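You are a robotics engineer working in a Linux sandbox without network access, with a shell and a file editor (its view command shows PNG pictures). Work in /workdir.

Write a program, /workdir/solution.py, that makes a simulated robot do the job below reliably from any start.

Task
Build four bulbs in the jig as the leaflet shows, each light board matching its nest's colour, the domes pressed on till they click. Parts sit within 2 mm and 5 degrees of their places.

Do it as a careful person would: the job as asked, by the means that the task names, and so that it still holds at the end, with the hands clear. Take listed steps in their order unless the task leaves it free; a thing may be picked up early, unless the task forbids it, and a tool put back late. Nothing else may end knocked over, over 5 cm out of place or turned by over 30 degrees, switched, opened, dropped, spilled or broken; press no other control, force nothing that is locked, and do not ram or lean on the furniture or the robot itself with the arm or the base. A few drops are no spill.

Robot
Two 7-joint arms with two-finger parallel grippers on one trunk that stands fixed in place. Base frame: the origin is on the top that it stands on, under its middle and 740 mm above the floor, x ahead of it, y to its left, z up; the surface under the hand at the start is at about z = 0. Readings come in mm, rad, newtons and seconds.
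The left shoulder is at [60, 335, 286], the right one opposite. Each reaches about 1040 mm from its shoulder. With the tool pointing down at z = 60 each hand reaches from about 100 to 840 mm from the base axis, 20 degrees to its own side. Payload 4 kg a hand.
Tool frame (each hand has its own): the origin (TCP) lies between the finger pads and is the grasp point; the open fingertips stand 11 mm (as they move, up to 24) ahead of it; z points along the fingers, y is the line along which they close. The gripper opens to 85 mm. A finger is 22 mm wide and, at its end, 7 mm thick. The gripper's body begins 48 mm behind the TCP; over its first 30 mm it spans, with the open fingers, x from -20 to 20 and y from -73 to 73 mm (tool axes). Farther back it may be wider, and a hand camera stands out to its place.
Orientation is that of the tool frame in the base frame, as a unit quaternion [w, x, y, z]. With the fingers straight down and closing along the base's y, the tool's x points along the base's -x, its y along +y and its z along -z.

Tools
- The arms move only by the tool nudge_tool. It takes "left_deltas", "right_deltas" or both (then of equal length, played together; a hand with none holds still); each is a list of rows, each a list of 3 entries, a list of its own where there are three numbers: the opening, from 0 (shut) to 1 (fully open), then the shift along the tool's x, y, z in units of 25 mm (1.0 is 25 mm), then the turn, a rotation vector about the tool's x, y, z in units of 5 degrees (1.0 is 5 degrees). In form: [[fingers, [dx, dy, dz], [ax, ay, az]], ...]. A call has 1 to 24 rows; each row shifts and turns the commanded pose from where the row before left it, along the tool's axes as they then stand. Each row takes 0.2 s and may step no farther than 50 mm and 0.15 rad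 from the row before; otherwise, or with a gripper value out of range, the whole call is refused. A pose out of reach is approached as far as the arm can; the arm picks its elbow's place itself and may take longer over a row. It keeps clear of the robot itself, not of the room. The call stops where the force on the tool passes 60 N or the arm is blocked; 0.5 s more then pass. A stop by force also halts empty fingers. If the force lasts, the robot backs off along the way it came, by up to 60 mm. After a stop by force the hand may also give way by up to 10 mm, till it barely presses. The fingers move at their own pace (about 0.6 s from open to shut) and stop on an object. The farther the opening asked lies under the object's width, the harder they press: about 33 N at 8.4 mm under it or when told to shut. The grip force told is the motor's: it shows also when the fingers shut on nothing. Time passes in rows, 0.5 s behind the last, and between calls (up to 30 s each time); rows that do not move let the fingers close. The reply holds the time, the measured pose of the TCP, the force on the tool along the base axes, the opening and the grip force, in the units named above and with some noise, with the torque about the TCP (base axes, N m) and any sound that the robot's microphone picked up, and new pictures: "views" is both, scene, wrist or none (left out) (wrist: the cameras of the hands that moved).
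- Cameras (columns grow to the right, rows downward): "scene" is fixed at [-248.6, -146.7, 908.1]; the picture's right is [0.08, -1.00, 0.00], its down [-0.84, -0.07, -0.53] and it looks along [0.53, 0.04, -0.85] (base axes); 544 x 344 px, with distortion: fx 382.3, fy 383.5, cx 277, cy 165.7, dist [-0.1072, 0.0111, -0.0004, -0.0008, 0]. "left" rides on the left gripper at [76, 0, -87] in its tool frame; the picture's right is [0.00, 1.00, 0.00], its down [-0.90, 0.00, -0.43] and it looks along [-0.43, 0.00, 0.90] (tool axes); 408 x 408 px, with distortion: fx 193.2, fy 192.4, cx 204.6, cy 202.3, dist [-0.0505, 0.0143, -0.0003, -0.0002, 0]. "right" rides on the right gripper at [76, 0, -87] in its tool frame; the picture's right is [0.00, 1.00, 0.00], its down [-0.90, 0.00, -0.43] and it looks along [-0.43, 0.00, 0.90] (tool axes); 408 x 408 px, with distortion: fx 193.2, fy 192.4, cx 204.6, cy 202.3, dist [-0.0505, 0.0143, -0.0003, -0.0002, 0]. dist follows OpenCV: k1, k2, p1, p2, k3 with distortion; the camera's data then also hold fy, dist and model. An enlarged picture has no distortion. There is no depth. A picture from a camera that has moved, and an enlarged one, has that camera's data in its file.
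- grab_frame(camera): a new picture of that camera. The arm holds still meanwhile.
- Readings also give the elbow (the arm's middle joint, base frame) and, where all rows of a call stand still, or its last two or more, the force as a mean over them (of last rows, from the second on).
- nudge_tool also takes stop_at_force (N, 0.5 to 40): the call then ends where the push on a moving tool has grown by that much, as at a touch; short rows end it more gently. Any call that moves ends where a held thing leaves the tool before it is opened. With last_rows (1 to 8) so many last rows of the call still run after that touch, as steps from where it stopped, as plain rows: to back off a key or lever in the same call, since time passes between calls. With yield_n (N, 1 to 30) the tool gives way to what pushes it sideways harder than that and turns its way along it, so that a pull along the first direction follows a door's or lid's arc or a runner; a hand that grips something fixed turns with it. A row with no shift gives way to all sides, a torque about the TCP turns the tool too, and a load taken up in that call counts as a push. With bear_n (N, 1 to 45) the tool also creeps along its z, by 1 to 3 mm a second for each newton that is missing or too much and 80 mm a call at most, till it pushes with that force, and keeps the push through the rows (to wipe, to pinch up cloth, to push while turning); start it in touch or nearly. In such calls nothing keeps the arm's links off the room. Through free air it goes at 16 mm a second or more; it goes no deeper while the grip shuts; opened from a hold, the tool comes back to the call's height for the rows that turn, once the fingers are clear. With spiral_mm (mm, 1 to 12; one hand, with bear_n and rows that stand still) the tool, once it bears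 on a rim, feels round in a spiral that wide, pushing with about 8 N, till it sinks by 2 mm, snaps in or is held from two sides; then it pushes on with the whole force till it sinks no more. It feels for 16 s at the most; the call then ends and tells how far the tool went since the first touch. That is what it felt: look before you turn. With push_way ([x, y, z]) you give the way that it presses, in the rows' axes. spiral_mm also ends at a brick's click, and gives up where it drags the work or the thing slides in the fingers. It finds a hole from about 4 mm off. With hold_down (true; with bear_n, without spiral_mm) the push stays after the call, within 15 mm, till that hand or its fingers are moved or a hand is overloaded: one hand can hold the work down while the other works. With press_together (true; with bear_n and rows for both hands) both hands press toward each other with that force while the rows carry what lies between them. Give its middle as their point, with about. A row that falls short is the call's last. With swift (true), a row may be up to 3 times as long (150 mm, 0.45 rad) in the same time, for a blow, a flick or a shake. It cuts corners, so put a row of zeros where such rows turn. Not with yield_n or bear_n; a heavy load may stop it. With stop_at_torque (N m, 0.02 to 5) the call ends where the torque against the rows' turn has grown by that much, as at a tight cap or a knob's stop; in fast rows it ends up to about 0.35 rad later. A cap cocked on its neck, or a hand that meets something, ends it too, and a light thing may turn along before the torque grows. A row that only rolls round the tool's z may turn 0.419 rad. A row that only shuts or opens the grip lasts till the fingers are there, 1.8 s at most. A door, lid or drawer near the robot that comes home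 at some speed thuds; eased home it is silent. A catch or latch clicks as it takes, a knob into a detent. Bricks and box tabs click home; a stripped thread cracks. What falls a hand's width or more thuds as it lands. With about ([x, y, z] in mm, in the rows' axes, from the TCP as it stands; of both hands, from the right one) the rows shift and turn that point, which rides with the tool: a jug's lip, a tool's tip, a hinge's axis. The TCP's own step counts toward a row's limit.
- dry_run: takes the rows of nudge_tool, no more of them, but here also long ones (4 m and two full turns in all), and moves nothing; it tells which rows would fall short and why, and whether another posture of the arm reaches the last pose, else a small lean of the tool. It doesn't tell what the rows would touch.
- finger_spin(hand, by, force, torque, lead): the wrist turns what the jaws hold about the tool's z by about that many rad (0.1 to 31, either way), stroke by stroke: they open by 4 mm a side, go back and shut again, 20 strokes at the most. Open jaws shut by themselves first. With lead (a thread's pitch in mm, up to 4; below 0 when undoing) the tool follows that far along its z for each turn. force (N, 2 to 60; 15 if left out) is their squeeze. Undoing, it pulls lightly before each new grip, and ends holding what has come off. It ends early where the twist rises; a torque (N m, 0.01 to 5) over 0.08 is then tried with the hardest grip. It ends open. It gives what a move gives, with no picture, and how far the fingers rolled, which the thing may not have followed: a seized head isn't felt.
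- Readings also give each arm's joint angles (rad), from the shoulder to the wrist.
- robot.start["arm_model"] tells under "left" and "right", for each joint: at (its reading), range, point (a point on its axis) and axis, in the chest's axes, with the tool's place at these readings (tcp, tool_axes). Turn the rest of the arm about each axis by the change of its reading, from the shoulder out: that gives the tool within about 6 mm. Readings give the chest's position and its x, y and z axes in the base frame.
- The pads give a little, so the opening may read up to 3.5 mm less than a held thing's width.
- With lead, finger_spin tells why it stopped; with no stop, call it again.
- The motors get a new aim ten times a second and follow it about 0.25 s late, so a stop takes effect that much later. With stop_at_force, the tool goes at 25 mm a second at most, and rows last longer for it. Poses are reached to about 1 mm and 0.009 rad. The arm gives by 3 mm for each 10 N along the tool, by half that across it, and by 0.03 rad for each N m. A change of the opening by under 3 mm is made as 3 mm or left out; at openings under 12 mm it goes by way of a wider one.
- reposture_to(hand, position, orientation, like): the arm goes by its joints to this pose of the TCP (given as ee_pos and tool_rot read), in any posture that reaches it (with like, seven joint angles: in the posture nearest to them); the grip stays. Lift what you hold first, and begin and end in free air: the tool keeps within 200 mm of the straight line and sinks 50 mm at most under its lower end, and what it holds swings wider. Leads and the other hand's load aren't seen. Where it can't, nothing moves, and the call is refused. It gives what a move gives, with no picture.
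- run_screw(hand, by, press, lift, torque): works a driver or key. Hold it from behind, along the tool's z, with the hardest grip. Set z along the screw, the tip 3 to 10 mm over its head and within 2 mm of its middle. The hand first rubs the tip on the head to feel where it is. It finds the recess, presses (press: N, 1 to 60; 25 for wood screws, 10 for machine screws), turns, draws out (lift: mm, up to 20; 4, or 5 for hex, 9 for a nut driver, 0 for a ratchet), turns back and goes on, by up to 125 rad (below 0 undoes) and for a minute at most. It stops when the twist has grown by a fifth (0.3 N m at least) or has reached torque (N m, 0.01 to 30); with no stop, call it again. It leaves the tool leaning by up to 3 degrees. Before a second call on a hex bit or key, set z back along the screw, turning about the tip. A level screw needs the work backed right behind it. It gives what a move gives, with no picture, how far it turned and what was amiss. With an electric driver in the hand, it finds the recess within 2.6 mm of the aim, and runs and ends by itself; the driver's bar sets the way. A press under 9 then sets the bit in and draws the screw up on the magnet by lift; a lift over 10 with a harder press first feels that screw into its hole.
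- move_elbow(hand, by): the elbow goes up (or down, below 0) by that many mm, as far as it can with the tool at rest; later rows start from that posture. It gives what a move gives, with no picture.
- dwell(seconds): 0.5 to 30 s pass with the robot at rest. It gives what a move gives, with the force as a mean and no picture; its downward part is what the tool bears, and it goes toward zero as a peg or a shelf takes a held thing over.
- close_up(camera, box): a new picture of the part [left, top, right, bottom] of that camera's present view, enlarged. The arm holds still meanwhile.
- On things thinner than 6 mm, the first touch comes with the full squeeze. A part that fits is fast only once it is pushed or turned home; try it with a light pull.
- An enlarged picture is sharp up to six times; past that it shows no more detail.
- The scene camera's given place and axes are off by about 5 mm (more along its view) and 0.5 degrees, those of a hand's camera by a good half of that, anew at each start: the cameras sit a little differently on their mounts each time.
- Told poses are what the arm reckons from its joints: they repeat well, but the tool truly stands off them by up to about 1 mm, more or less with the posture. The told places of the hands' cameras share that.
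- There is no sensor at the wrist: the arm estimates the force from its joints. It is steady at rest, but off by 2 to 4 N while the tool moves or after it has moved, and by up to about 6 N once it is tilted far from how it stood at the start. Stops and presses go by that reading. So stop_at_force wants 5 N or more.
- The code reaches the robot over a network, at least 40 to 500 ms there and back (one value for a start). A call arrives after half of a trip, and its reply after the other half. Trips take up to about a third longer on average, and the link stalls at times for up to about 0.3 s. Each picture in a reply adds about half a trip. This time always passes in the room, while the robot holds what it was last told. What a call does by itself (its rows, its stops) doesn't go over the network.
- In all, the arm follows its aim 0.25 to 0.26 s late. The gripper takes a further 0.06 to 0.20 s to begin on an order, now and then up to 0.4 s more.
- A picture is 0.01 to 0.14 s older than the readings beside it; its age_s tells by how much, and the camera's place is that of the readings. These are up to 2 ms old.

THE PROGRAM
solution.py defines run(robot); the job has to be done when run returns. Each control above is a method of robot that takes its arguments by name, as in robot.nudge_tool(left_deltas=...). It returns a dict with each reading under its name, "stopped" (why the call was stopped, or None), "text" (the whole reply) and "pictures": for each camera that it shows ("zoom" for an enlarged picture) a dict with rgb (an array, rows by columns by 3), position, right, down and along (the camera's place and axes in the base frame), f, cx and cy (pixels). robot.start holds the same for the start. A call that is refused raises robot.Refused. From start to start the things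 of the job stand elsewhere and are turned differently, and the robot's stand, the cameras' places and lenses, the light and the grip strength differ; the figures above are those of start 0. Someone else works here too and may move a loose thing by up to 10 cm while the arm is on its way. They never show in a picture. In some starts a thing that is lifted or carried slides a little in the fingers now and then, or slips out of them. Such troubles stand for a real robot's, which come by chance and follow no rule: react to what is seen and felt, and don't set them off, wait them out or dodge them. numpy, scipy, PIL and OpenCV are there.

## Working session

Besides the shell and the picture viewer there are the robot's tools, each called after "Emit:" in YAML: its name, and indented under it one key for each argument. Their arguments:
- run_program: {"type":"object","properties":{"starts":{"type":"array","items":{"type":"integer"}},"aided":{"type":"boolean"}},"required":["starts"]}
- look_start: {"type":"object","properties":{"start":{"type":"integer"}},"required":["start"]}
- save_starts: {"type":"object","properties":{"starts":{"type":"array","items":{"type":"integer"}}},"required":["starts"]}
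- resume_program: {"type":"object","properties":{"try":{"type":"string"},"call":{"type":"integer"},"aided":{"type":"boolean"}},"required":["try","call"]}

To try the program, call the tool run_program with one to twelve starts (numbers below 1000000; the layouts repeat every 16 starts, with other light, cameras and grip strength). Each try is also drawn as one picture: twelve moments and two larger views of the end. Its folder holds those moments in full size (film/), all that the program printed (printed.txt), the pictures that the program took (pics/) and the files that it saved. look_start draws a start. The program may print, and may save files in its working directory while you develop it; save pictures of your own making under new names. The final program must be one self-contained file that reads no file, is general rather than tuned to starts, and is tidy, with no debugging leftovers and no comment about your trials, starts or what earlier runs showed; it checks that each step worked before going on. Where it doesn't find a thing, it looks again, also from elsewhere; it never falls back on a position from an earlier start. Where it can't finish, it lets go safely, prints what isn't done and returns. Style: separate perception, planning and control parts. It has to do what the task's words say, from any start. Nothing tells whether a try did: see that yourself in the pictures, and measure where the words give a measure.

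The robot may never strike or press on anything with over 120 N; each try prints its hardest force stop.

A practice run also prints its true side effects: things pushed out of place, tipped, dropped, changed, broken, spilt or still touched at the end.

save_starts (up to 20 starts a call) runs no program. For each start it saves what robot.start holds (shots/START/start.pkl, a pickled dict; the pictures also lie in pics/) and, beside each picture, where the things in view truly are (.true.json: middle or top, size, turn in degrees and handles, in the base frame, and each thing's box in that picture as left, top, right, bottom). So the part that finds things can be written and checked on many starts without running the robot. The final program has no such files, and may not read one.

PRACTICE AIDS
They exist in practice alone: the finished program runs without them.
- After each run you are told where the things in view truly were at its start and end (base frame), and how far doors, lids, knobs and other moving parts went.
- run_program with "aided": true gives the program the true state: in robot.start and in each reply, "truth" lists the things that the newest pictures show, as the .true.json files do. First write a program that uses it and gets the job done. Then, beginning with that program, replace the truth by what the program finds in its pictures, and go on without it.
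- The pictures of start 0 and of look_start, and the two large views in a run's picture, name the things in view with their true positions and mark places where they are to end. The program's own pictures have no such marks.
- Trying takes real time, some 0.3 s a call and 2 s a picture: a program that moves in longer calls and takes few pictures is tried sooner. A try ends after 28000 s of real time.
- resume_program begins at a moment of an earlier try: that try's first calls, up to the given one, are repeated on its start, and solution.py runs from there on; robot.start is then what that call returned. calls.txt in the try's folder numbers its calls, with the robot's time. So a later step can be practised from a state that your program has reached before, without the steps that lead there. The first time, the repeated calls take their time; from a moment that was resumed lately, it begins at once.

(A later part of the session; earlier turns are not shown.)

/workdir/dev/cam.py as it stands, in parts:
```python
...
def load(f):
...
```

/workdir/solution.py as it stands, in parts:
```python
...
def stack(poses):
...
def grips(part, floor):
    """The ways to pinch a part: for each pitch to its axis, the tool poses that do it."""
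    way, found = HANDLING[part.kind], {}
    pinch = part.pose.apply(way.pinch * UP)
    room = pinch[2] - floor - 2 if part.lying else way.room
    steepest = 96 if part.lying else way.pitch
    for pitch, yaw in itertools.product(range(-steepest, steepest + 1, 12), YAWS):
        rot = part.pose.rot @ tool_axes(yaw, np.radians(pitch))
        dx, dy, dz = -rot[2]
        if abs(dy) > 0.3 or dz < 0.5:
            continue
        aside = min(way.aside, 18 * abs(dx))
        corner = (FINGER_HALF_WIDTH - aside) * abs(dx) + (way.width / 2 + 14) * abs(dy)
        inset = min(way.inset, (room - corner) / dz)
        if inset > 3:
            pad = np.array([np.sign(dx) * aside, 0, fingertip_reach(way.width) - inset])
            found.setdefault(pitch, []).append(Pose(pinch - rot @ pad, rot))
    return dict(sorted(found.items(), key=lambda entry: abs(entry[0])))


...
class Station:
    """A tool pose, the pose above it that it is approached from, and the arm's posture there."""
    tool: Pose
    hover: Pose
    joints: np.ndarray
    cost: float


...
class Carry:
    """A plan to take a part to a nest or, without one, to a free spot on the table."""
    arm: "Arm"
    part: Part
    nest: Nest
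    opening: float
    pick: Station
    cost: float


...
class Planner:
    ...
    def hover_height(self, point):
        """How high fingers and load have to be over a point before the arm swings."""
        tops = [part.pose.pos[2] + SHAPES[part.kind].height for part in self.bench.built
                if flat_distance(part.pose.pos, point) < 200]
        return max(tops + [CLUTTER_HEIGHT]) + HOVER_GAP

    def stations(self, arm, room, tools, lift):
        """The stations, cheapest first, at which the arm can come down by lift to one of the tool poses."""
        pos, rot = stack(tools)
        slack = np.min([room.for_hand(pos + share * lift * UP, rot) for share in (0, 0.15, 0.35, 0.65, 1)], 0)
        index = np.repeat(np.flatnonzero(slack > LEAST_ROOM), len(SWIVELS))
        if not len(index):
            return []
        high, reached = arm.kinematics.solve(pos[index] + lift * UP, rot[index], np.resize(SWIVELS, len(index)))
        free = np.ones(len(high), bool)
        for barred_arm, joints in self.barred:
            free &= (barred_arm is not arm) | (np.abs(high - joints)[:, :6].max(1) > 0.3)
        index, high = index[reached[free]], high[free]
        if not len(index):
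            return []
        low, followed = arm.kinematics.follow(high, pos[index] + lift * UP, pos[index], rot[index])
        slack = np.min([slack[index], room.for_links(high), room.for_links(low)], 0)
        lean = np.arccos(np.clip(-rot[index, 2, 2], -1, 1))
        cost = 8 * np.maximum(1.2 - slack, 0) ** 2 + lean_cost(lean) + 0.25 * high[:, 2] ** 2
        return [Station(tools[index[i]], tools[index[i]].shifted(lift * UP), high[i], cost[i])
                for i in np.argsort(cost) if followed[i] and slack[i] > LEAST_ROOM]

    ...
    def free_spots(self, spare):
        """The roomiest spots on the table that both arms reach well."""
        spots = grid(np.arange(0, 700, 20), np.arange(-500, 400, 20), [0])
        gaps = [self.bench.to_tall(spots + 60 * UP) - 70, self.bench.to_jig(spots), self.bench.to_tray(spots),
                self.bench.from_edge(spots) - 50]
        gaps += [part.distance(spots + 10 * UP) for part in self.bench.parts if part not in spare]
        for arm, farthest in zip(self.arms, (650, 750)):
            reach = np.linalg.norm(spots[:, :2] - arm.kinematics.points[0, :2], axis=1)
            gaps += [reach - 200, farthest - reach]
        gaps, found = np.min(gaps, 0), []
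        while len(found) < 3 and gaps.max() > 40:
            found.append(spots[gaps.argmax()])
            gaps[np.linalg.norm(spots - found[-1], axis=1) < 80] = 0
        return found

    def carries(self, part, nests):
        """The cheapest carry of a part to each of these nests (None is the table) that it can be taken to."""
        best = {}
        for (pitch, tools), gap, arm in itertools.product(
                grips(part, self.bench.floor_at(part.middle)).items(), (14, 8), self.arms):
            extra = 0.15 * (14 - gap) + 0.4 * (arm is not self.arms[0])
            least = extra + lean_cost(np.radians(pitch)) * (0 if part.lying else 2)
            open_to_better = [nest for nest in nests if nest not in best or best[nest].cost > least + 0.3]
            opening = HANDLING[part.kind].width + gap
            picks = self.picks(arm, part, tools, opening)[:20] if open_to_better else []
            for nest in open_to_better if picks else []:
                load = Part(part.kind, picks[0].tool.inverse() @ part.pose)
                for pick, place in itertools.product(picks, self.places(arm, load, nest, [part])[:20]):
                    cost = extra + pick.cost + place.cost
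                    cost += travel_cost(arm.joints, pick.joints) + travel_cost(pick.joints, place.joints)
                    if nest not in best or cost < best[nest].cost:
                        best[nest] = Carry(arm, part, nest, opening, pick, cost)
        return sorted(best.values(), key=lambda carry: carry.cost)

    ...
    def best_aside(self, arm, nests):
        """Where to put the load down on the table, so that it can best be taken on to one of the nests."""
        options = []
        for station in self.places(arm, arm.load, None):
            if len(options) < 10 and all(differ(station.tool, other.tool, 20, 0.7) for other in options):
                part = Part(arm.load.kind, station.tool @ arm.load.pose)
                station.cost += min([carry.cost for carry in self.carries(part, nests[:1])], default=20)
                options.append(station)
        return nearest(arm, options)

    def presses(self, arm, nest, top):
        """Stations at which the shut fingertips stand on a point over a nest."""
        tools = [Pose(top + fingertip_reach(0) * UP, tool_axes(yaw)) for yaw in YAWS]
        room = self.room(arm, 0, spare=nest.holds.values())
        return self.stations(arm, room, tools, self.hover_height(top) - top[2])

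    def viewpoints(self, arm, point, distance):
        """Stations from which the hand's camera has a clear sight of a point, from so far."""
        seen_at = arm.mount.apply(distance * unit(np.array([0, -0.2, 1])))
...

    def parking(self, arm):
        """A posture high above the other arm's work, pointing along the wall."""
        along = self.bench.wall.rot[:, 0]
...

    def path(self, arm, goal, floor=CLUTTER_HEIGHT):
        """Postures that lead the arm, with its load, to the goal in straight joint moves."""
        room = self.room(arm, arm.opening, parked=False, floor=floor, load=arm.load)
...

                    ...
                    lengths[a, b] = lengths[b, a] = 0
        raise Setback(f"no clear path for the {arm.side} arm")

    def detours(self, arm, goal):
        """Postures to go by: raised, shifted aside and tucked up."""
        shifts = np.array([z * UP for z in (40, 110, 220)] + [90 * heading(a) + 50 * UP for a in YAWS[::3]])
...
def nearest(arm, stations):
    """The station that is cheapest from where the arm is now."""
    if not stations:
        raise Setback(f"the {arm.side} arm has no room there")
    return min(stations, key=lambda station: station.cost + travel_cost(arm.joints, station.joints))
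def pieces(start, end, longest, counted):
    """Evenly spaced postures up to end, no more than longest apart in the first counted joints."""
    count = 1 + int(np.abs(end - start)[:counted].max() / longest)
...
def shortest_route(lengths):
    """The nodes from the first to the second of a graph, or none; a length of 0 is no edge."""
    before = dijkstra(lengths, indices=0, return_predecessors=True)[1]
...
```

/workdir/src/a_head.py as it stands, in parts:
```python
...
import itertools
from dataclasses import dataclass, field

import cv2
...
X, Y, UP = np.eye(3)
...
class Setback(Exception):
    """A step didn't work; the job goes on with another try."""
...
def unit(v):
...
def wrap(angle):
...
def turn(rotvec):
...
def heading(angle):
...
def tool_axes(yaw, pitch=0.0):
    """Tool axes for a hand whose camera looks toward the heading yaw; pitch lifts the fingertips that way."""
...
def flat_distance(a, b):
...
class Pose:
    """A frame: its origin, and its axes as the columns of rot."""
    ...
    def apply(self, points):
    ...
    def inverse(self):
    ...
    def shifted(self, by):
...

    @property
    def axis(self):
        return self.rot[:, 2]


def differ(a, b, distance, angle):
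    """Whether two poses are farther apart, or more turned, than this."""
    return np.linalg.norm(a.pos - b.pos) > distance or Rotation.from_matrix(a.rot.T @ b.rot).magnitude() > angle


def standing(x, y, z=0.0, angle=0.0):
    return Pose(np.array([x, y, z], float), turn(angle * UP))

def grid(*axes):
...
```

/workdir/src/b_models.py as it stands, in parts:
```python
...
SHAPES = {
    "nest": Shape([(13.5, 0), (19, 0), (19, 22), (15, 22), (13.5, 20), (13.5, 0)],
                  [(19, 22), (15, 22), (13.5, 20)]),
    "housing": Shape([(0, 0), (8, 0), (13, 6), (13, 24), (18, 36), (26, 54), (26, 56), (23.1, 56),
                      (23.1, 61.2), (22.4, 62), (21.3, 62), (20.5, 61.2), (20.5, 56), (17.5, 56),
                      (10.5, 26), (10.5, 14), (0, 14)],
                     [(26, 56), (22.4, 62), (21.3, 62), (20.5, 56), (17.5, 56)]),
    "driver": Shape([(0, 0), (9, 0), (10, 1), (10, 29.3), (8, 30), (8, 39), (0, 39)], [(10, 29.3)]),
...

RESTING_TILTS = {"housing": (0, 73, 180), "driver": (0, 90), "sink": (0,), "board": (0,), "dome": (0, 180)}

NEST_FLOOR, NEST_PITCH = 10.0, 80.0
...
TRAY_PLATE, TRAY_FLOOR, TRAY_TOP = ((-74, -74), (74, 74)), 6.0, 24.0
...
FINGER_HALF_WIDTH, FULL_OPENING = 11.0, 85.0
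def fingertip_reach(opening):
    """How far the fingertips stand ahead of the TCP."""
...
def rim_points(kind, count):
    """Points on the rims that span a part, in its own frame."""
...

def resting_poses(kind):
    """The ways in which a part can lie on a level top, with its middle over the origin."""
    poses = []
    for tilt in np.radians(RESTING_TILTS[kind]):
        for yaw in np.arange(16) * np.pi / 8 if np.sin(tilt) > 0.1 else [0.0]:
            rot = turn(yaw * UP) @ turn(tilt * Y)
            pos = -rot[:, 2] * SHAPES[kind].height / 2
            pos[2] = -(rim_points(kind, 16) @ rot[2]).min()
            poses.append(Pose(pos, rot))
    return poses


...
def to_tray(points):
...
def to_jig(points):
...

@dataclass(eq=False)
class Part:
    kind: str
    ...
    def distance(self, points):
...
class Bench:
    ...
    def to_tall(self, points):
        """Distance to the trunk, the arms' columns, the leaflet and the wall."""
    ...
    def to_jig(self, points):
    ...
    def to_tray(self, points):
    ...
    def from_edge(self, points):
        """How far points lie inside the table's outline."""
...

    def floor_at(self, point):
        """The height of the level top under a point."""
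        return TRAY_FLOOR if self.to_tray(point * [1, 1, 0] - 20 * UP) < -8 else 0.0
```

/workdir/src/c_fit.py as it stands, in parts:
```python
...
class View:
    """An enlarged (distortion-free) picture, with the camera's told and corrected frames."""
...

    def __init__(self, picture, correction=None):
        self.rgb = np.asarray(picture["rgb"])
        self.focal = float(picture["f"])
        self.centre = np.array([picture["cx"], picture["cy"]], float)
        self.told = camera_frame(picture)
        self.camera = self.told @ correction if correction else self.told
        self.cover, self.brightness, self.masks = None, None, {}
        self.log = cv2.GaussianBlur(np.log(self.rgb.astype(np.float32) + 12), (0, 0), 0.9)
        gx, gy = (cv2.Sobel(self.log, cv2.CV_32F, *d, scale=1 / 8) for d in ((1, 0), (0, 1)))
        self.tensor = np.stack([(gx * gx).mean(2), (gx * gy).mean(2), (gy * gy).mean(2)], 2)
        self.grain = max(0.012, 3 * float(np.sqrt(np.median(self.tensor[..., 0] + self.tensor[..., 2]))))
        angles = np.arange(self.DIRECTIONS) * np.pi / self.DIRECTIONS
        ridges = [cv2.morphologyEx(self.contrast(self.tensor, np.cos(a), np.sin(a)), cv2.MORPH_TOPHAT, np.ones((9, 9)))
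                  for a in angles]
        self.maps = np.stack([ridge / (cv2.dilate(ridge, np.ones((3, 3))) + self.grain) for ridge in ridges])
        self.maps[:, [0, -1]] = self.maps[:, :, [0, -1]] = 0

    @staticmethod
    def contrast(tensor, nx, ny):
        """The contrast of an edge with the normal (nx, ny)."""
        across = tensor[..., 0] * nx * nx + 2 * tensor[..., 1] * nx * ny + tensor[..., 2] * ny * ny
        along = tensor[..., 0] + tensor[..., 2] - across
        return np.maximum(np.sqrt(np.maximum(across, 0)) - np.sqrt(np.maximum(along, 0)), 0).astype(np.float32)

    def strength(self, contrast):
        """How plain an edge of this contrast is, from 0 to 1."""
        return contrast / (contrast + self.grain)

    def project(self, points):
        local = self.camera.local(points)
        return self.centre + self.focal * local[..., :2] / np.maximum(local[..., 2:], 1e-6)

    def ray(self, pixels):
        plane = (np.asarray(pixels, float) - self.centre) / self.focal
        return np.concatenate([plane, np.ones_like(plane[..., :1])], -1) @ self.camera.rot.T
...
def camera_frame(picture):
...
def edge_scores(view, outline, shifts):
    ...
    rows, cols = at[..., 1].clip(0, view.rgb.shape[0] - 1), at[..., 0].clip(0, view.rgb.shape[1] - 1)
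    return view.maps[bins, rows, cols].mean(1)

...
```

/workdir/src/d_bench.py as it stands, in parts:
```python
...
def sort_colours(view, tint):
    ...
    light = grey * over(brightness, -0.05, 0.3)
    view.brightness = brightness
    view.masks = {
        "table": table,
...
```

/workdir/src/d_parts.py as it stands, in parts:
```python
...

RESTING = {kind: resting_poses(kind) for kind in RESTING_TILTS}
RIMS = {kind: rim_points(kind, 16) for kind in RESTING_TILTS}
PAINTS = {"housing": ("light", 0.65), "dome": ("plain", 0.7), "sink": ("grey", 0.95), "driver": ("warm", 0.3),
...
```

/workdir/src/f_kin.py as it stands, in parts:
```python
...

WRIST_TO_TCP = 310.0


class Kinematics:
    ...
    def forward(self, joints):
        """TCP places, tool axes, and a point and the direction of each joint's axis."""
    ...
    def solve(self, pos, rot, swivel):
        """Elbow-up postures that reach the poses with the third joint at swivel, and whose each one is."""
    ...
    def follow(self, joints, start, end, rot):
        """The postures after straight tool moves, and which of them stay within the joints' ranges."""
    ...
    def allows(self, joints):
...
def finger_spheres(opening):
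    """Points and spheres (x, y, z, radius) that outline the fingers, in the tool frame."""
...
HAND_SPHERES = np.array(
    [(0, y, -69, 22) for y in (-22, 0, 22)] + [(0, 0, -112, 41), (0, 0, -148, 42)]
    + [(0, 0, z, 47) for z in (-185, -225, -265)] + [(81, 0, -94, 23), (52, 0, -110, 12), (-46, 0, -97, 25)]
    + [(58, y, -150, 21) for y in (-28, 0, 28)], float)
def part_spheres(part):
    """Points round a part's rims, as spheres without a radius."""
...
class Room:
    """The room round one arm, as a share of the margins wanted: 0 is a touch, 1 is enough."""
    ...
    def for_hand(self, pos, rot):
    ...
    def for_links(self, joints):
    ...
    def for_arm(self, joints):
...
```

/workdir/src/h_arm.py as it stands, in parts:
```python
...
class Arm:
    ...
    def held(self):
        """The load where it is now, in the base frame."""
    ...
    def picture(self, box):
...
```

Emit:
save_starts:
  starts: [35,46,51,62]

```text
shots/35: start.pkl, pics/000_scene.true.json, pics/000_right.true.json, pics/000_left.true.json
shots/46: start.pkl, pics/000_scene.true.json, pics/000_right.true.json, pics/000_left.true.json
shots/51: start.pkl, pics/000_scene.true.json, pics/000_right.true.json, pics/000_left.true.json
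shots/62: start.pkl, pics/000_scene.true.json, pics/000_right.true.json, pics/000_left.true.json
```

```bash
cd /workdir; python3 -c "
import pickle,numpy as np
np.set_printoptions(precision=2,suppress=True,linewidth=200)
for k in (3,35,51,14,46,62):
    s=pickle.load(open(f'shots/{k}/start.pkl','rb')); print(k,np.array(s['left_joint angles']),np.array(s['right_joint angles']),np.array(s['left_ee_pos']).round(),np.array(s['right_ee_pos']).round(), s['chest position'], np.array(s['arm_model']['left']['point'][1]))
"; grep -B6 -A3 "refused" runs/015_start36/log.txt | cut -c1-200; grep -n -i "refus" runs/015_start36/calls.txt; sed -n '/^3[45][0-9]/p' runs/015_start36/log.txt | cut -c1-150
```

```text
3 [ 0.52  0.68 -0.14  0.74  0.09  1.72  2.53] [ 0.55  0.43  1.13  1.66 -0.41  1.31 -2.49] [543.  20. 352.] [ 464. -422.  272.] [0.0, -0.2, 285.7] [ 62.6 334.7   0. ]
35 [ 0.77  0.39 -0.1   1.26  0.04  1.49  2.27] [ 0.45  0.15  0.97  1.72 -0.13  1.33 -2.6 ] [376. -24. 339.] [ 390. -460.  317.] [-0.2, 0.1, 285.6] [ 63.8 333.8   0. ]
51 [ 0.69  0.36 -0.12  1.55  0.04  1.23  2.32] [ 0.46  0.23  1.08  1.57 -0.2   1.46 -2.5 ] [376.  18. 264.] [ 410. -475.  349.] [0.0, -0.0, 285.8] [ 63.4 334.1   0. ]
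14 [ 0.59  0.74 -0.11  0.83  0.07  1.57  2.48] [-0.2   0.34  0.51  1.59 -0.17  1.26 -2.4 ] [543. -24. 286.] [ 426. -562.  273.] [-0.0, -0.0, 285.8] [ 63.  334.5   0. ]
46 [ 0.92  0.43  0.09  1.17 -0.03  1.55  2.29] [ 0.45  0.35  1.09  1.77 -0.33  1.22 -2.42] [374. -46. 352.] [ 422. -464.  258.] [0.2, -0.0, 285.6] [ 64.3 333.2   0. ]
62 [ 0.83  0.65  0.04  0.95 -0.03  1.54  2.35] [-0.09  0.26  0.53  1.52 -0.13  1.4  -2.51] [452. -82. 302.] [ 424. -525.  326.] [-0.0, 0.0, 285.9] [ 64.  333.6   0. ]
274   seen [-0.8 -1.3  0. ] score 0.32
282   grasped width 51.5 force 30 lag [-0.1 -1.   0.2]
316 housing [300.4 199.8  19.4] right 2 cost 4.5 lean 37
344   pic 26
344   seen [2.7 0.  0.4] score 0.36
352   grasped width 50.9 force 22 lag [-0.4 -0.9  0.5]
357 SETBACK reposture_to was refused: it found no way there; nothing moved
452 housing [300.6 199.9  31.9] right 2 cost 0.5 lean 0
458   pic 27
458   seen [-0.9  0.7 -0.9] score 0.35
344   pic 26
344   seen [2.7 0.  0.4] score 0.36
352   grasped width 50.9 force 22 lag [-0.4 -0.9  0.5]
357 SETBACK reposture_to was refused: it found no way there; nothing moved
```

```bash
cd /workdir; cp -r src /workdir/dev/src_v1; cat > src/g_plan.py <<'EOF'
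# ======================================================================================
# Planning: grips and set-downs
# ======================================================================================

@dataclass(frozen=True)
class Hold:
    """Where a part is pinched."""
    width: float        # across the part there
    pinch: float        # height of the pinch on the part
    inset: float        # how far in from the fingertips the pinch should lie
    aside: float        # how far off the pads' middle it may lie
    room: float = 0.0   # how far under the pinch the fingers may reach on an upright part
    pitch: int = 0      # how far the hand may lean on an upright part, in degrees


@dataclass(frozen=True)
class Seat:
    """Where a part goes; heights count from the nest's floor."""
    base: float         # the part's base once it is in place
    rim: float          # the rim that it has to pass
    clear: float        # the fingers have to stay above this
    fall: float         # how far it may slide into place by itself


HOLDS = {
    "housing": Hold(width=52, pinch=55, inset=9, aside=0, room=20, pitch=48),
    "driver": Hold(width=20, pinch=27.5, inset=4, aside=6, room=20, pitch=48),
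    "sink": Hold(width=40, pinch=11.5, inset=4.5, aside=6, room=7, pitch=48),
    "board": Hold(width=14, pinch=10.5, inset=5.5, aside=6, room=6.5, pitch=48),
    "dome": Hold(width=55, pinch=15.5, inset=9, aside=3, room=12, pitch=48),
}
UPSIDE_DOWN_HOLDS = {
    "housing": Hold(width=26, pinch=15, inset=9, aside=0),
    "driver": Hold(width=20, pinch=8, inset=9, aside=0),
    "sink": Hold(width=40, pinch=3, inset=7, aside=6),
    "board": Hold(width=34, pinch=0.8, inset=7, aside=6),
    "dome": Hold(width=55, pinch=14.5, inset=9, aside=0),
}
SEATS = {
    "housing": Seat(base=0, rim=22, clear=24, fall=3),
    "driver": Seat(base=14, rim=62, clear=63.5, fall=34),
    "sink": Seat(base=56, rim=62, clear=63, fall=3),
    "board": Seat(base=67.3, rim=70, clear=71.3, fall=1),
    "dome": Seat(base=58, rim=62, clear=56, fall=2),
}
# Tilts at which a part may be let go on the table, each with the tilt that it then comes to rest at.
SET_DOWN_TILTS = {
    "housing": {0: 0, 74: 74, 180: 180},
    "driver": {0: 0, 90: 90},
    "sink": {0: 0, 45: 0, 90: 90, 180: 180},
    "board": {0: 0, 45: 0, 130: 130, 180: 180},
    "dome": {0: 0, 36: 0, 180: 180},
}
YAWS = np.arange(24) * np.pi / 12
STEEPEST_LEAN, LONGEST_DROP = np.radians(76), 35.0
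RELEASE_GAP, SNAP_TRAVEL = 10.0, 2.0


@dataclass(eq=False)
class Load(Part):
    """A part in the tool frame, and how it is held."""
    hold: Hold = None

    def carried_by(self, tool):
        return Part(self.kind, tool @ self.pose, self.colour)


def hold_for(part):
    return (UPSIDE_DOWN_HOLDS if part.upside_down else HOLDS)[part.kind]


def as_load(part, tool):
    return Load(part.kind, tool.inverse() @ part.pose, part.colour, hold=hold_for(part))


def grips(part, floor):
    """The ways to pinch a part: for each pitch to its axis, the tool poses that do it."""
    hold, found = hold_for(part), {}
    pinch = part.pose.apply(hold.pinch * UP)
    room, least, most = (hold.room, 0, hold.pitch) if part.upright else (
        pinch[2] - floor - 2, *((60, 180) if part.upside_down else (0, 96)))
    for pitch, yaw in itertools.product([p for p in range(-168, 181, 12) if least <= abs(p) <= most], YAWS):
        rot = part.pose.rot @ tool_axes(yaw, np.radians(pitch))
        dx, dy, dz = -rot[2]
        if abs(dy) > 0.3 or dz < np.cos(STEEPEST_LEAN):
            continue
        aside = min(hold.aside, 18 * abs(dx))
        corner = (FINGER_HALF_WIDTH - aside) * abs(dx) + (hold.width / 2 + 14) * abs(dy)
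        inset = min(hold.inset, (room - corner) / dz)
        if inset > 3:
            pad = np.array([np.sign(dx) * aside, 0, fingertip_reach(hold.width) - inset])
            found.setdefault(pitch, []).append(Pose(pinch - rot @ pad, rot))
    return dict(sorted(found.items(), key=lambda entry: abs(entry[0])))


def drop_needed(load, tool, clear):
    """How far a tool pose has to be raised, so that the fingers stay above clear and the hand off the table."""
    fingers = tool.apply(finger_spheres(load.hold.width)[:, :3])[:, 2].min()
    hand = (tool.apply(HAND_SPHERES[:, :3])[:, 2] - HAND_SPHERES[:, 3]).min()
    return max(0.0, clear - fingers, 14 - hand)


def set_downs(load, spot, tilt):
    """The ways to set a load on a spot at this tilt: for each pitch of the hand, the tool poses."""
    held_at = np.arctan2(-load.pose.axis[0], -load.pose.axis[2])
    for pitch in {round(wrap(held_at + sign * tilt), 6) for sign in (-1, 1)}:
        if abs(pitch) < STEEPEST_LEAN:
            rot = tool_axes(0, pitch)
            foot = np.append((rot @ load.middle)[:2], (part_spheres(load)[:, :3] @ rot[2]).min())
            yield [standing(*spot, yaw) @ Pose(-foot, rot) for yaw in YAWS]


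# ======================================================================================
# Planning: stations, carries and paths
# ======================================================================================

SWIVELS = np.array([0.0, -0.7, 0.7, -1.4, 1.4])
LEAST_ROOM, CLUTTER_HEIGHT, HOVER_GAP, PLUMB_RISE = 0.35, 62.0, 32.0, 22.0


@dataclass
class Station:
    """A tool pose, the pose above it that it is approached from, and the arm's posture there."""
    tool: Pose
    hover: Pose
    joints: np.ndarray
    cost: float
    rest_tilt: float = 0.0

    @property
    def slant(self):
        return (self.hover.pos - self.tool.pos) * [1, 1, 0]


@dataclass
class Carry:
    """A plan to take a part to a nest or, without one, to a free spot on the table."""
    arm: "Arm"
    part: Part
    nest: Nest
    opening: float
    pick: Station
    cost: float


def lean_cost(lean):
    return 3 * lean ** 2 + np.abs(lean)


def travel_cost(start, end):
    return 0.12 * np.abs(end - start).max(-1) + 0.1 * np.abs(end - start)[..., :6].max(-1)


def nearest(arm, stations):
    """The station that is cheapest from where the arm is now."""
    if not stations:
        raise Setback(f"the {arm.side} arm has no room there")
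    return min(stations, key=lambda station: station.cost + travel_cost(arm.joints, station.joints))


class Planner:
    def __init__(self, bench, arms):
        self.bench, self.arms = bench, arms
        self.barred = []
        self.random = np.random.default_rng(0)

    def bar(self, arm, station):
        """Keeps a station that came to nothing, and those like it, out of later plans."""
        self.barred.append((arm, station.joints))

    def other(self, arm):
        return next(each for each in self.arms if each is not arm)

    def room(self, arm, opening, parked=True, **options):
        other = self.other(arm)
        spheres = other.kinematics.spheres(other.rest if parked else other.joints)
        return Room(self.bench, arm.kinematics, spheres, opening, **options)

    def hover_height(self, point):
        """How high fingers and load have to be over a point before the arm swings."""
        tops = [part.pose.pos[2] + SHAPES[part.kind].height for part in self.bench.built
                if flat_distance(part.pose.pos, point) < 200]
        return max(tops + [CLUTTER_HEIGHT]) + HOVER_GAP

    def stations(self, arm, room, tools, lift=0.0, slant=0.0):
        """The stations, cheapest first, at which the arm can come down by lift to one of the tool poses.

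        With a slant (a level shift for each pose) only the last of the way is plumb.
        """
        pos, rot = np.array([tool.pos for tool in tools]), np.array([tool.rot for tool in tools])
        knee, hover = pos + min(lift, PLUMB_RISE) * UP, pos + lift * UP + slant
        way = [pos, (pos + knee) / 2, knee, (2 * knee + hover) / 3, (knee + 2 * hover) / 3, hover] if lift else [pos]
        slack = np.min([room.for_hand(place, rot) for place in way], 0)
        index = np.repeat(np.flatnonzero(slack > LEAST_ROOM), len(SWIVELS))
        if not len(index):
            return []
        high, reached = arm.kinematics.solve(hover[index], rot[index], np.resize(SWIVELS, len(index)))
        free = np.ones(len(high), bool)
        for barred_arm, joints in self.barred:
            free &= (barred_arm is not arm) | (np.abs(high - joints).max(1) > 0.45)
        index, high = index[reached[free]], high[free]
        if not len(index):
            return []
        low, followed = arm.kinematics.follow(high, hover[index], pos[index], rot[index])
        slack = np.min([slack[index], room.for_links(high), room.for_links(low)], 0)
        lean = np.arccos(np.clip(-rot[index, 2, 2], -1, 1))
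        cost = 8 * np.maximum(1.2 - slack, 0) ** 2 + lean_cost(lean) + 0.25 * high[:, 2] ** 2
        return [Station(tools[index[i]], Pose(hover[index[i]], rot[index[i]]), high[i], cost[i])
                for i in np.argsort(cost) if followed[i] and slack[i] > LEAST_ROOM]

    def picks(self, arm, part, tools, opening):
        """Stations for these grips: from straight above or, where room is short, from behind the hand."""
        lift = max(PLUMB_RISE, self.hover_height(part.middle) - part_spheres(part)[:, 2].min())
        room = self.room(arm, opening, spare=[part] + self.bench.stack_under(part))
        found = self.stations(arm, room, tools, lift)
        if not found or found[0].cost > 3:
            back = np.array([-tool.axis * [1, 1, 0] for tool in tools])
            found += self.stations(arm, room, tools, lift, lift * back)
        return sorted(found, key=lambda station: station.cost)

    def seatings(self, arm, load, nest, spare=()):
        """Stations that set the load into a nest."""
        seat, found = SEATS[load.kind], []
        spot = nest.pose.pos + seat.base * UP
        room = self.room(arm, load.hold.width + RELEASE_GAP, spare=[*spare, *nest.holds.values()])
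        for tools in set_downs(load, spot, 0.0) if load.hold is HOLDS[load.kind] else []:
            drop = drop_needed(load, tools[0], nest.pose.pos[2] + seat.clear)
            if drop < seat.fall:
                found += self.stations(arm, room, [tool.shifted(drop * UP) for tool in tools],
                                       self.hover_height(spot) - spot[2] - drop)
        return found

    def asides(self, arm, load, spare=()):
        """Stations, cheapest first, that set the load on a free spot of the table, as upright as may be."""
        room, found = self.room(arm, load.hold.width + RELEASE_GAP, spare=spare), []
        for (tilt, rest_tilt), (rank, spot) in itertools.product(
                np.radians(list(SET_DOWN_TILTS[load.kind].items())), enumerate(self.free_spots(spare))):
            for tools in set_downs(load, spot, tilt):
                drop = drop_needed(load, tools[0], 1.5)
                extra = 0.2 * rank + 7 * rest_tilt + 0.1 * drop + 0.5 * (tilt - rest_tilt)
                steady = tilt == rest_tilt and (rest_tilt > 0 or load.kind in ("housing", "driver"))
                if drop < (3 if steady else LONGEST_DROP) and all(extra < other.cost for other in found[8:9]):
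                    tools = [tool.shifted(drop * UP) for tool in tools]
                    for station in self.stations(arm, room, tools, self.hover_height(spot) - drop):
                        found.append(replace(station, cost=station.cost + extra, rest_tilt=rest_tilt))
                    found.sort(key=lambda station: station.cost)
        return found

    def free_spots(self, spare):
        """The roomiest spots on the table that both arms reach well."""
        spots = grid(np.arange(0, 700, 20), np.arange(-500, 400, 20), [0])
        gaps = [self.bench.to_tall(spots + 60 * UP) - 70, self.bench.to_jig(spots), self.bench.to_tray(spots),
                self.bench.from_edge(spots) - 50]
        gaps += [part.distance(spots + 10 * UP) for part in self.bench.parts if part not in spare]
        for arm, farthest in zip(self.arms, (650, 850)):
            reach = np.linalg.norm(spots[:, :2] - arm.kinematics.points[0, :2], axis=1)
            gaps += [reach - 200, farthest - reach]
        gaps, found = np.min(gaps, 0), []
        while len(found) < 4 and gaps.max() > 35:
            found.append(spots[gaps.argmax()])
            gaps[np.linalg.norm(spots - found[-1], axis=1) < 100] = 0
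        return found

    def carries(self, part, nests):
        """The cheapest carry of a part to each of these nests (None is the table) that it can be taken to."""
        best, places = {}, {}
        for (pitch, tools), gap, arm in itertools.product(
                grips(part, self.bench.floor_at(part.middle)).items(), (14, 8), self.arms):
            extra = 0.15 * (14 - gap) + 0.4 * (arm is not self.arms[0])
            least = extra + (2 * lean_cost(np.radians(pitch)) if part.upright else 0)
            open_to_better = [nest for nest in nests if nest not in best or best[nest].cost > least + 0.3]
            opening = hold_for(part).width + gap
            picks = self.picks(arm, part, tools, opening)[:20] if open_to_better else []
            for nest in open_to_better if picks else []:
                if (key := (pitch, arm, nest)) not in places:
                    load = as_load(part, picks[0].tool)
                    places[key] = self.seatings(arm, load, nest, [part]) if nest else self.asides(arm, load, [part])
                for pick, place in itertools.product(picks, places[key][:20]):
                    cost = extra + pick.cost + place.cost
                    cost += travel_cost(arm.joints, pick.joints) + travel_cost(pick.joints, place.joints)
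                    if nest not in best or cost < best[nest].cost:
                        best[nest] = Carry(arm, part, nest, opening, pick, cost)
        return sorted(best.values(), key=lambda carry: carry.cost)

    def best_aside(self, arm, nests):
        """Where to put the load down on the table, so that it can best be taken on to one of the nests."""
        options = []
        for station in self.asides(arm, arm.load):
            if len(options) < 6 and all(differ(station.tool, other.tool, 20, 0.7) for other in options):
                part = settled(arm.load.carried_by(station.tool), station.rest_tilt)
                onward = [] if part.upside_down else self.carries(part, nests[:1])
                station.cost += min([carry.cost for carry in onward] + [8])
                options.append(station)
        return nearest(arm, options)

    def presses(self, arm, nest, top):
        """Stations at which the shut fingertips stand on a point over a nest."""
        tools = [Pose(top + fingertip_reach(0) * UP, tool_axes(yaw)) for yaw in YAWS]
        room = self.room(arm, 0, spare=nest.holds.values())
        return self.stations(arm, room, tools, self.hover_height(top) - top[2])

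    def viewpoints(self, arm, point, distance, floor=CLUTTER_HEIGHT):
        """Stations from which the hand's camera has a clear sight of a point, from so far."""
        seen_at = arm.mount.apply(distance * unit(np.array([0, -0.2, 1])))
        tools = []
        for yaw, pitch in itertools.product(YAWS, (0, -0.35, 0.35, -0.7, 0.7)):
            tool = Pose(point - tool_axes(yaw, pitch) @ seen_at, tool_axes(yaw, pitch))
            sight = np.linspace(tool.apply(arm.mount.pos), point, 25)
            if (self.bench.to_tall(sight) > np.linspace(20, 0, 25)).all():
                tools.append(tool)
        return self.stations(arm, self.room(arm, FULL_OPENING, floor=floor), tools) if tools else []

    def parking(self, arm):
        """A posture high above the other arm's work, pointing along the wall."""
        along = self.bench.wall.rot[:, 0]
        along = along * np.sign(along @ self.bench.leaflet.pos + along @ self.bench.jig.pos)
        return np.array([arm.kinematics.sense * np.arctan2(along[1], along[0]), 0, 0, 0.45, 0, 0.6, 0])

    def path(self, arm, goal, floor):
        """Postures that lead the arm, with its load, to the goal in straight joint moves."""
        room = self.room(arm, arm.opening, parked=False, floor=floor, load=arm.load)
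        nodes = np.vstack([arm.joints, goal, self.detours(arm, goal)])
        for margin, steepness, count in ((0.9, 1.0, 0), (0.9, 0.3, 150), (0.6, 0.2, 100), (0.35, 0.1, 200)):
            more = nodes[self.random.integers(len(nodes), size=count)] + self.random.normal(0, 0.35, (count, 7))
            nodes = np.vstack([nodes, more[arm.kinematics.allows(more)]])
            if route := clear_route(room, nodes, margin, steepness):
                return [joints for a, b in zip(route, route[1:]) for joints in pieces(nodes[a], nodes[b], 0.9, 6)]
        raise Setback(f"no clear path for the {arm.side} arm")

    def detours(self, arm, goal):
        """Postures to go by: raised, shifted aside and tucked up."""
        shifts = np.array([z * UP for z in (40, 110, 220)] + [90 * heading(a) + 50 * UP for a in YAWS[::3]])
        bases = np.repeat([arm.joints, goal, (arm.joints + goal) / 2], len(shifts), 0)
        pos, rot = arm.kinematics.forward(bases)[:2]
        joints, fine = arm.kinematics.follow(bases, pos, pos + np.tile(shifts, (3, 1)), rot)
        tucked = [[base[0], *posture[1:6], roll] for base in (arm.joints, goal, arm.rest)
                  for posture in (arm.rest, TUCKED) for roll in (arm.joints[6], goal[6])]
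        return np.vstack([joints[fine], tucked])


def clear_route(room, nodes, margin, steepness):
    """The shortest route from the first to the second of the postures that keeps this much room, or none.

    Near an end that has less room, the room wanted grows with the distance from it.
    """
    def wanted(joints):
        rising = [slack[k] - 0.1 + steepness * np.abs(joints - nodes[k])[:, :6].max(1) for k in (0, 1)]
        return np.minimum(margin, np.minimum(*rising))

    slack = room.for_arm(nodes)
    usable = slack >= wanted(nodes)
    lengths = travel_cost(nodes[:, None], nodes) * usable * usable[:, None]
    lengths += 0.1 * (lengths > 0)
    checked = set()
    while len(checked) < 400 and (route := shortest_route(lengths)):
        unchecked = [edge for edge in zip(route, route[1:]) if edge not in checked]
        if not unchecked:
            return route
        a, b = unchecked[0]
        between = pieces(nodes[a], nodes[b], 0.04, 7)
        checked.add((a, b))
        if (room.for_arm(between) < wanted(between)).any():
            lengths[a, b] = lengths[b, a] = 0
    return []


def shortest_route(lengths):
    """The nodes from the first to the second of a graph, or none; a length of 0 is no edge."""
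    before = dijkstra(lengths, indices=0, return_predecessors=True)[1]
    route = [1]
    while route[0] > 0:
        route.insert(0, int(before[route[0]]))
    return route if route[0] == 0 else []


def pieces(start, end, longest, counted):
    """Evenly spaced postures up to end, no more than longest apart in the first counted joints."""
    count = 1 + int(np.abs(end - start)[:counted].max() / longest)
    return np.linspace(start, end, count + 1)[1:]


EOF
python3 - <<'EOF'
import re
p='/workdir/src/a_head.py'; s=open(p).read()
s=s.replace("from dataclasses import dataclass, field\n","from dataclasses import dataclass, field, replace\nfrom functools import cached_property\n")
open(p,'w').write(s)
p='/workdir/src/b_models.py'; s=open(p).read()
s=s.replace('''                     [(26, 56), (22.4, 62)''','''                     [(13, 24), (26, 56), (22.4, 62)''') if 0 else s
s=s.replace('"housing": (0, 73, 180)','"housing": (0, 74, 180)')
s=s.replace('''def resting_poses(kind):
    """The ways in which a part can lie on a level top, with its middle over the origin."""
    poses = []
    for tilt in np.radians(RESTING_TILTS[kind]):
        for yaw in np.arange(16) * np.pi / 8 if np.sin(tilt) > 0.1 else [0.0]:
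            rot = turn(yaw * UP) @ turn(tilt * Y)
            pos = -rot[:, 2] * SHAPES[kind].height / 2
            pos[2] = -(rim_points(kind, 16) @ rot[2]).min()
            poses.append(Pose(pos, rot))
    return poses
''','''def resting_pose(kind, tilt, yaw):
    """How a part lies on a level top, tilted toward the heading yaw, with its middle over the origin."""
    rot = turn(yaw * UP) @ turn(tilt * Y)
    pos = -rot[:, 2] * SHAPES[kind].height / 2
    pos[2] = -(rim_points(kind, 16) @ rot[2]).min()
    return Pose(pos, rot)
''')
s=s.replace('''    @property
    def lying(self):
        return np.sin(self.tilt) > 0.1
''','''    @property
    def upright(self):
        return self.tilt < 0.1

    @property
    def lying(self):
        return np.sin(self.tilt) > 0.1

    @property
    def upside_down(self):
        return self.tilt > 1.9
''')
s=s.replace('''@dataclass(eq=False)
class Nest:''','''def settled(part, tilt):
    """The part after it has come to rest on the table at this tilt."""
    pose = resting_pose(part.kind, tilt, np.arctan2(part.pose.axis[1], part.pose.axis[0]))
    return Part(part.kind, pose.shifted(part.middle * [1, 1, 0]), part.colour, score=1.0)


@dataclass(eq=False)
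class Nest:''')
s=s.replace('''    def floor_at(self, point):
        """The height of the level top under a point."""
        return TRAY_FLOOR if self.to_tray(point * [1, 1, 0] - 20 * UP) < -8 else 0.0
''','''    def floor_at(self, point):
        """The height of the level top under a point."""
        under = point * [1, 1, 0] - 20 * UP
        return TRAY_FLOOR if self.to_tray(under) < -8 else NEST_FLOOR if self.to_jig(under) < -4 else 0.0

    def stack_under(self, part):
        """The built parts that a loose one lies on."""
        return [built for nest in self.nests for built in nest.holds.values()
                if flat_distance(nest.pose.pos, part.middle) < 20]
''')
open(p,'w').write(s)
p='/workdir/src/d_parts.py'; s=open(p).read()
s=s.replace('''RESTING = {kind: resting_poses(kind) for kind in RESTING_TILTS}
''','''RESTING = {kind: [resting_pose(kind, np.radians(tilt), yaw) for tilt in tilts
                  for yaw in (np.arange(16) * np.pi / 8 if tilt % 180 else [0.0])]
           for kind, tilts in RESTING_TILTS.items()}
''')
open(p,'w').write(s)
p='/workdir/src/f_kin.py'; s=open(p).read()
s=s.replace("WRIST_TO_TCP = 310.0\n","WRIST_TO_TCP = 310.0\nTUCKED = np.array([0, 0, 0, 0.7, 0, 1.85, 0])\n")
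open(p,'w').write(s)
p='/workdir/src/c_fit.py'; s=open(p).read()
old=s[s.index('    def __init__(self, picture, correction=None):'):s.index('    @staticmethod\n    def contrast')]
new='''    def __init__(self, picture, correction=None):
        self.picture = picture
        self.rgb = np.asarray(picture["rgb"])
        self.focal = float(picture["f"])
        self.centre = np.array([picture["cx"], picture["cy"]], float)
        self.told = camera_frame(picture)
        self.camera = self.told @ correction if correction else self.told
        self.cover, self.tint, self.brightness, self.masks = None, None, None, {}
        log = cv2.GaussianBlur(np.log(self.rgb.astype(np.float32) + 12), (0, 0), 0.9)
        gx, gy = (cv2.Sobel(log, cv2.CV_32F, *d, scale=1 / 8) for d in ((1, 0), (0, 1)))
        self.tensor = np.stack([(gx * gx).mean(2), (gx * gy).mean(2), (gy * gy).mean(2)], 2)
        self.grain = max(0.012, 3 * float(np.sqrt(np.median(self.tensor[..., 0] + self.tensor[..., 2]))))

    def reduced(self, factor):
        """The same view with fewer pixels."""
        size = round(self.rgb.shape[0] * factor)
        factor = size / self.rgb.shape[0]
        cx, cy = (self.centre + 0.5) * factor - 0.5
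        rgb = cv2.resize(self.rgb, (size, round(self.rgb.shape[1] * factor)), interpolation=cv2.INTER_AREA)
        view = View({**self.picture, "rgb": rgb, "f": self.focal * factor, "cx": cx, "cy": cy})
        view.camera, view.cover = self.camera, self.cover
        return view

    @cached_property
    def ridges(self):
        """For each direction of edge, how plainly one runs through each pixel, from 0 to 255."""
        maps = np.zeros((self.DIRECTIONS, *self.rgb.shape[:2]), np.uint8)
        for k, angle in enumerate(np.arange(self.DIRECTIONS) * np.pi / self.DIRECTIONS):
            contrast = self.contrast(self.tensor, np.cos(angle), np.sin(angle))
            ridge = cv2.morphologyEx(contrast, cv2.MORPH_TOPHAT, np.ones((9, 9)))
            maps[k, 1:-1, 1:-1] = (255 * ridge / (cv2.dilate(ridge, np.ones((3, 3))) + self.grain))[1:-1, 1:-1]
        return maps

'''
s=s.replace(old,new).replace("return view.maps[bins, rows, cols].mean(1)","return view.ridges[bins, rows, cols].mean(1) / 255")
open(p,'w').write(s)
p='/workdir/src/d_bench.py'; s=open(p).read()
s=s.replace("    view.brightness = brightness\n","    view.tint, view.brightness = tint, brightness\n")
open(p,'w').write(s)
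EOF
grep -n "HANDLING" src/*.py | cut -c1-140
```

```text
src/e_close.py:101:    note("  placed", *[f"{f.pose.pos - nest.pose.pos - HANDLING[kind].seat * UP} tilt {np.degrees(f.pose.axis[:2])} sup {
src/h_arm.py:107:        self.set_opening(HANDLING[part.kind].width - self.SQUEEZE)
src/h_arm.py:109:        self.load.pose.pos[1] -= self.load.pose.apply(HANDLING[part.kind].pinch * UP)[1]
src/h_arm.py:114:        self.set_opening(HANDLING[part.kind].width + RELEASE_GAP)
src/h_arm.py:119:        if self.load and not -4.5 < self.width - HANDLING[self.load.kind].width < 2.5:
src/i_job.py:131:        way, held = HANDLING[arm.load.kind], arm.held
src/i_job.py:143:        way = HANDLING[kind]
src/i_job.py:170:        top = nest.holds["housing"].pose.pos + (HANDLING["dome"].seat - SNAP_TRAVEL + SHAPES["dome"].height) * UP
```

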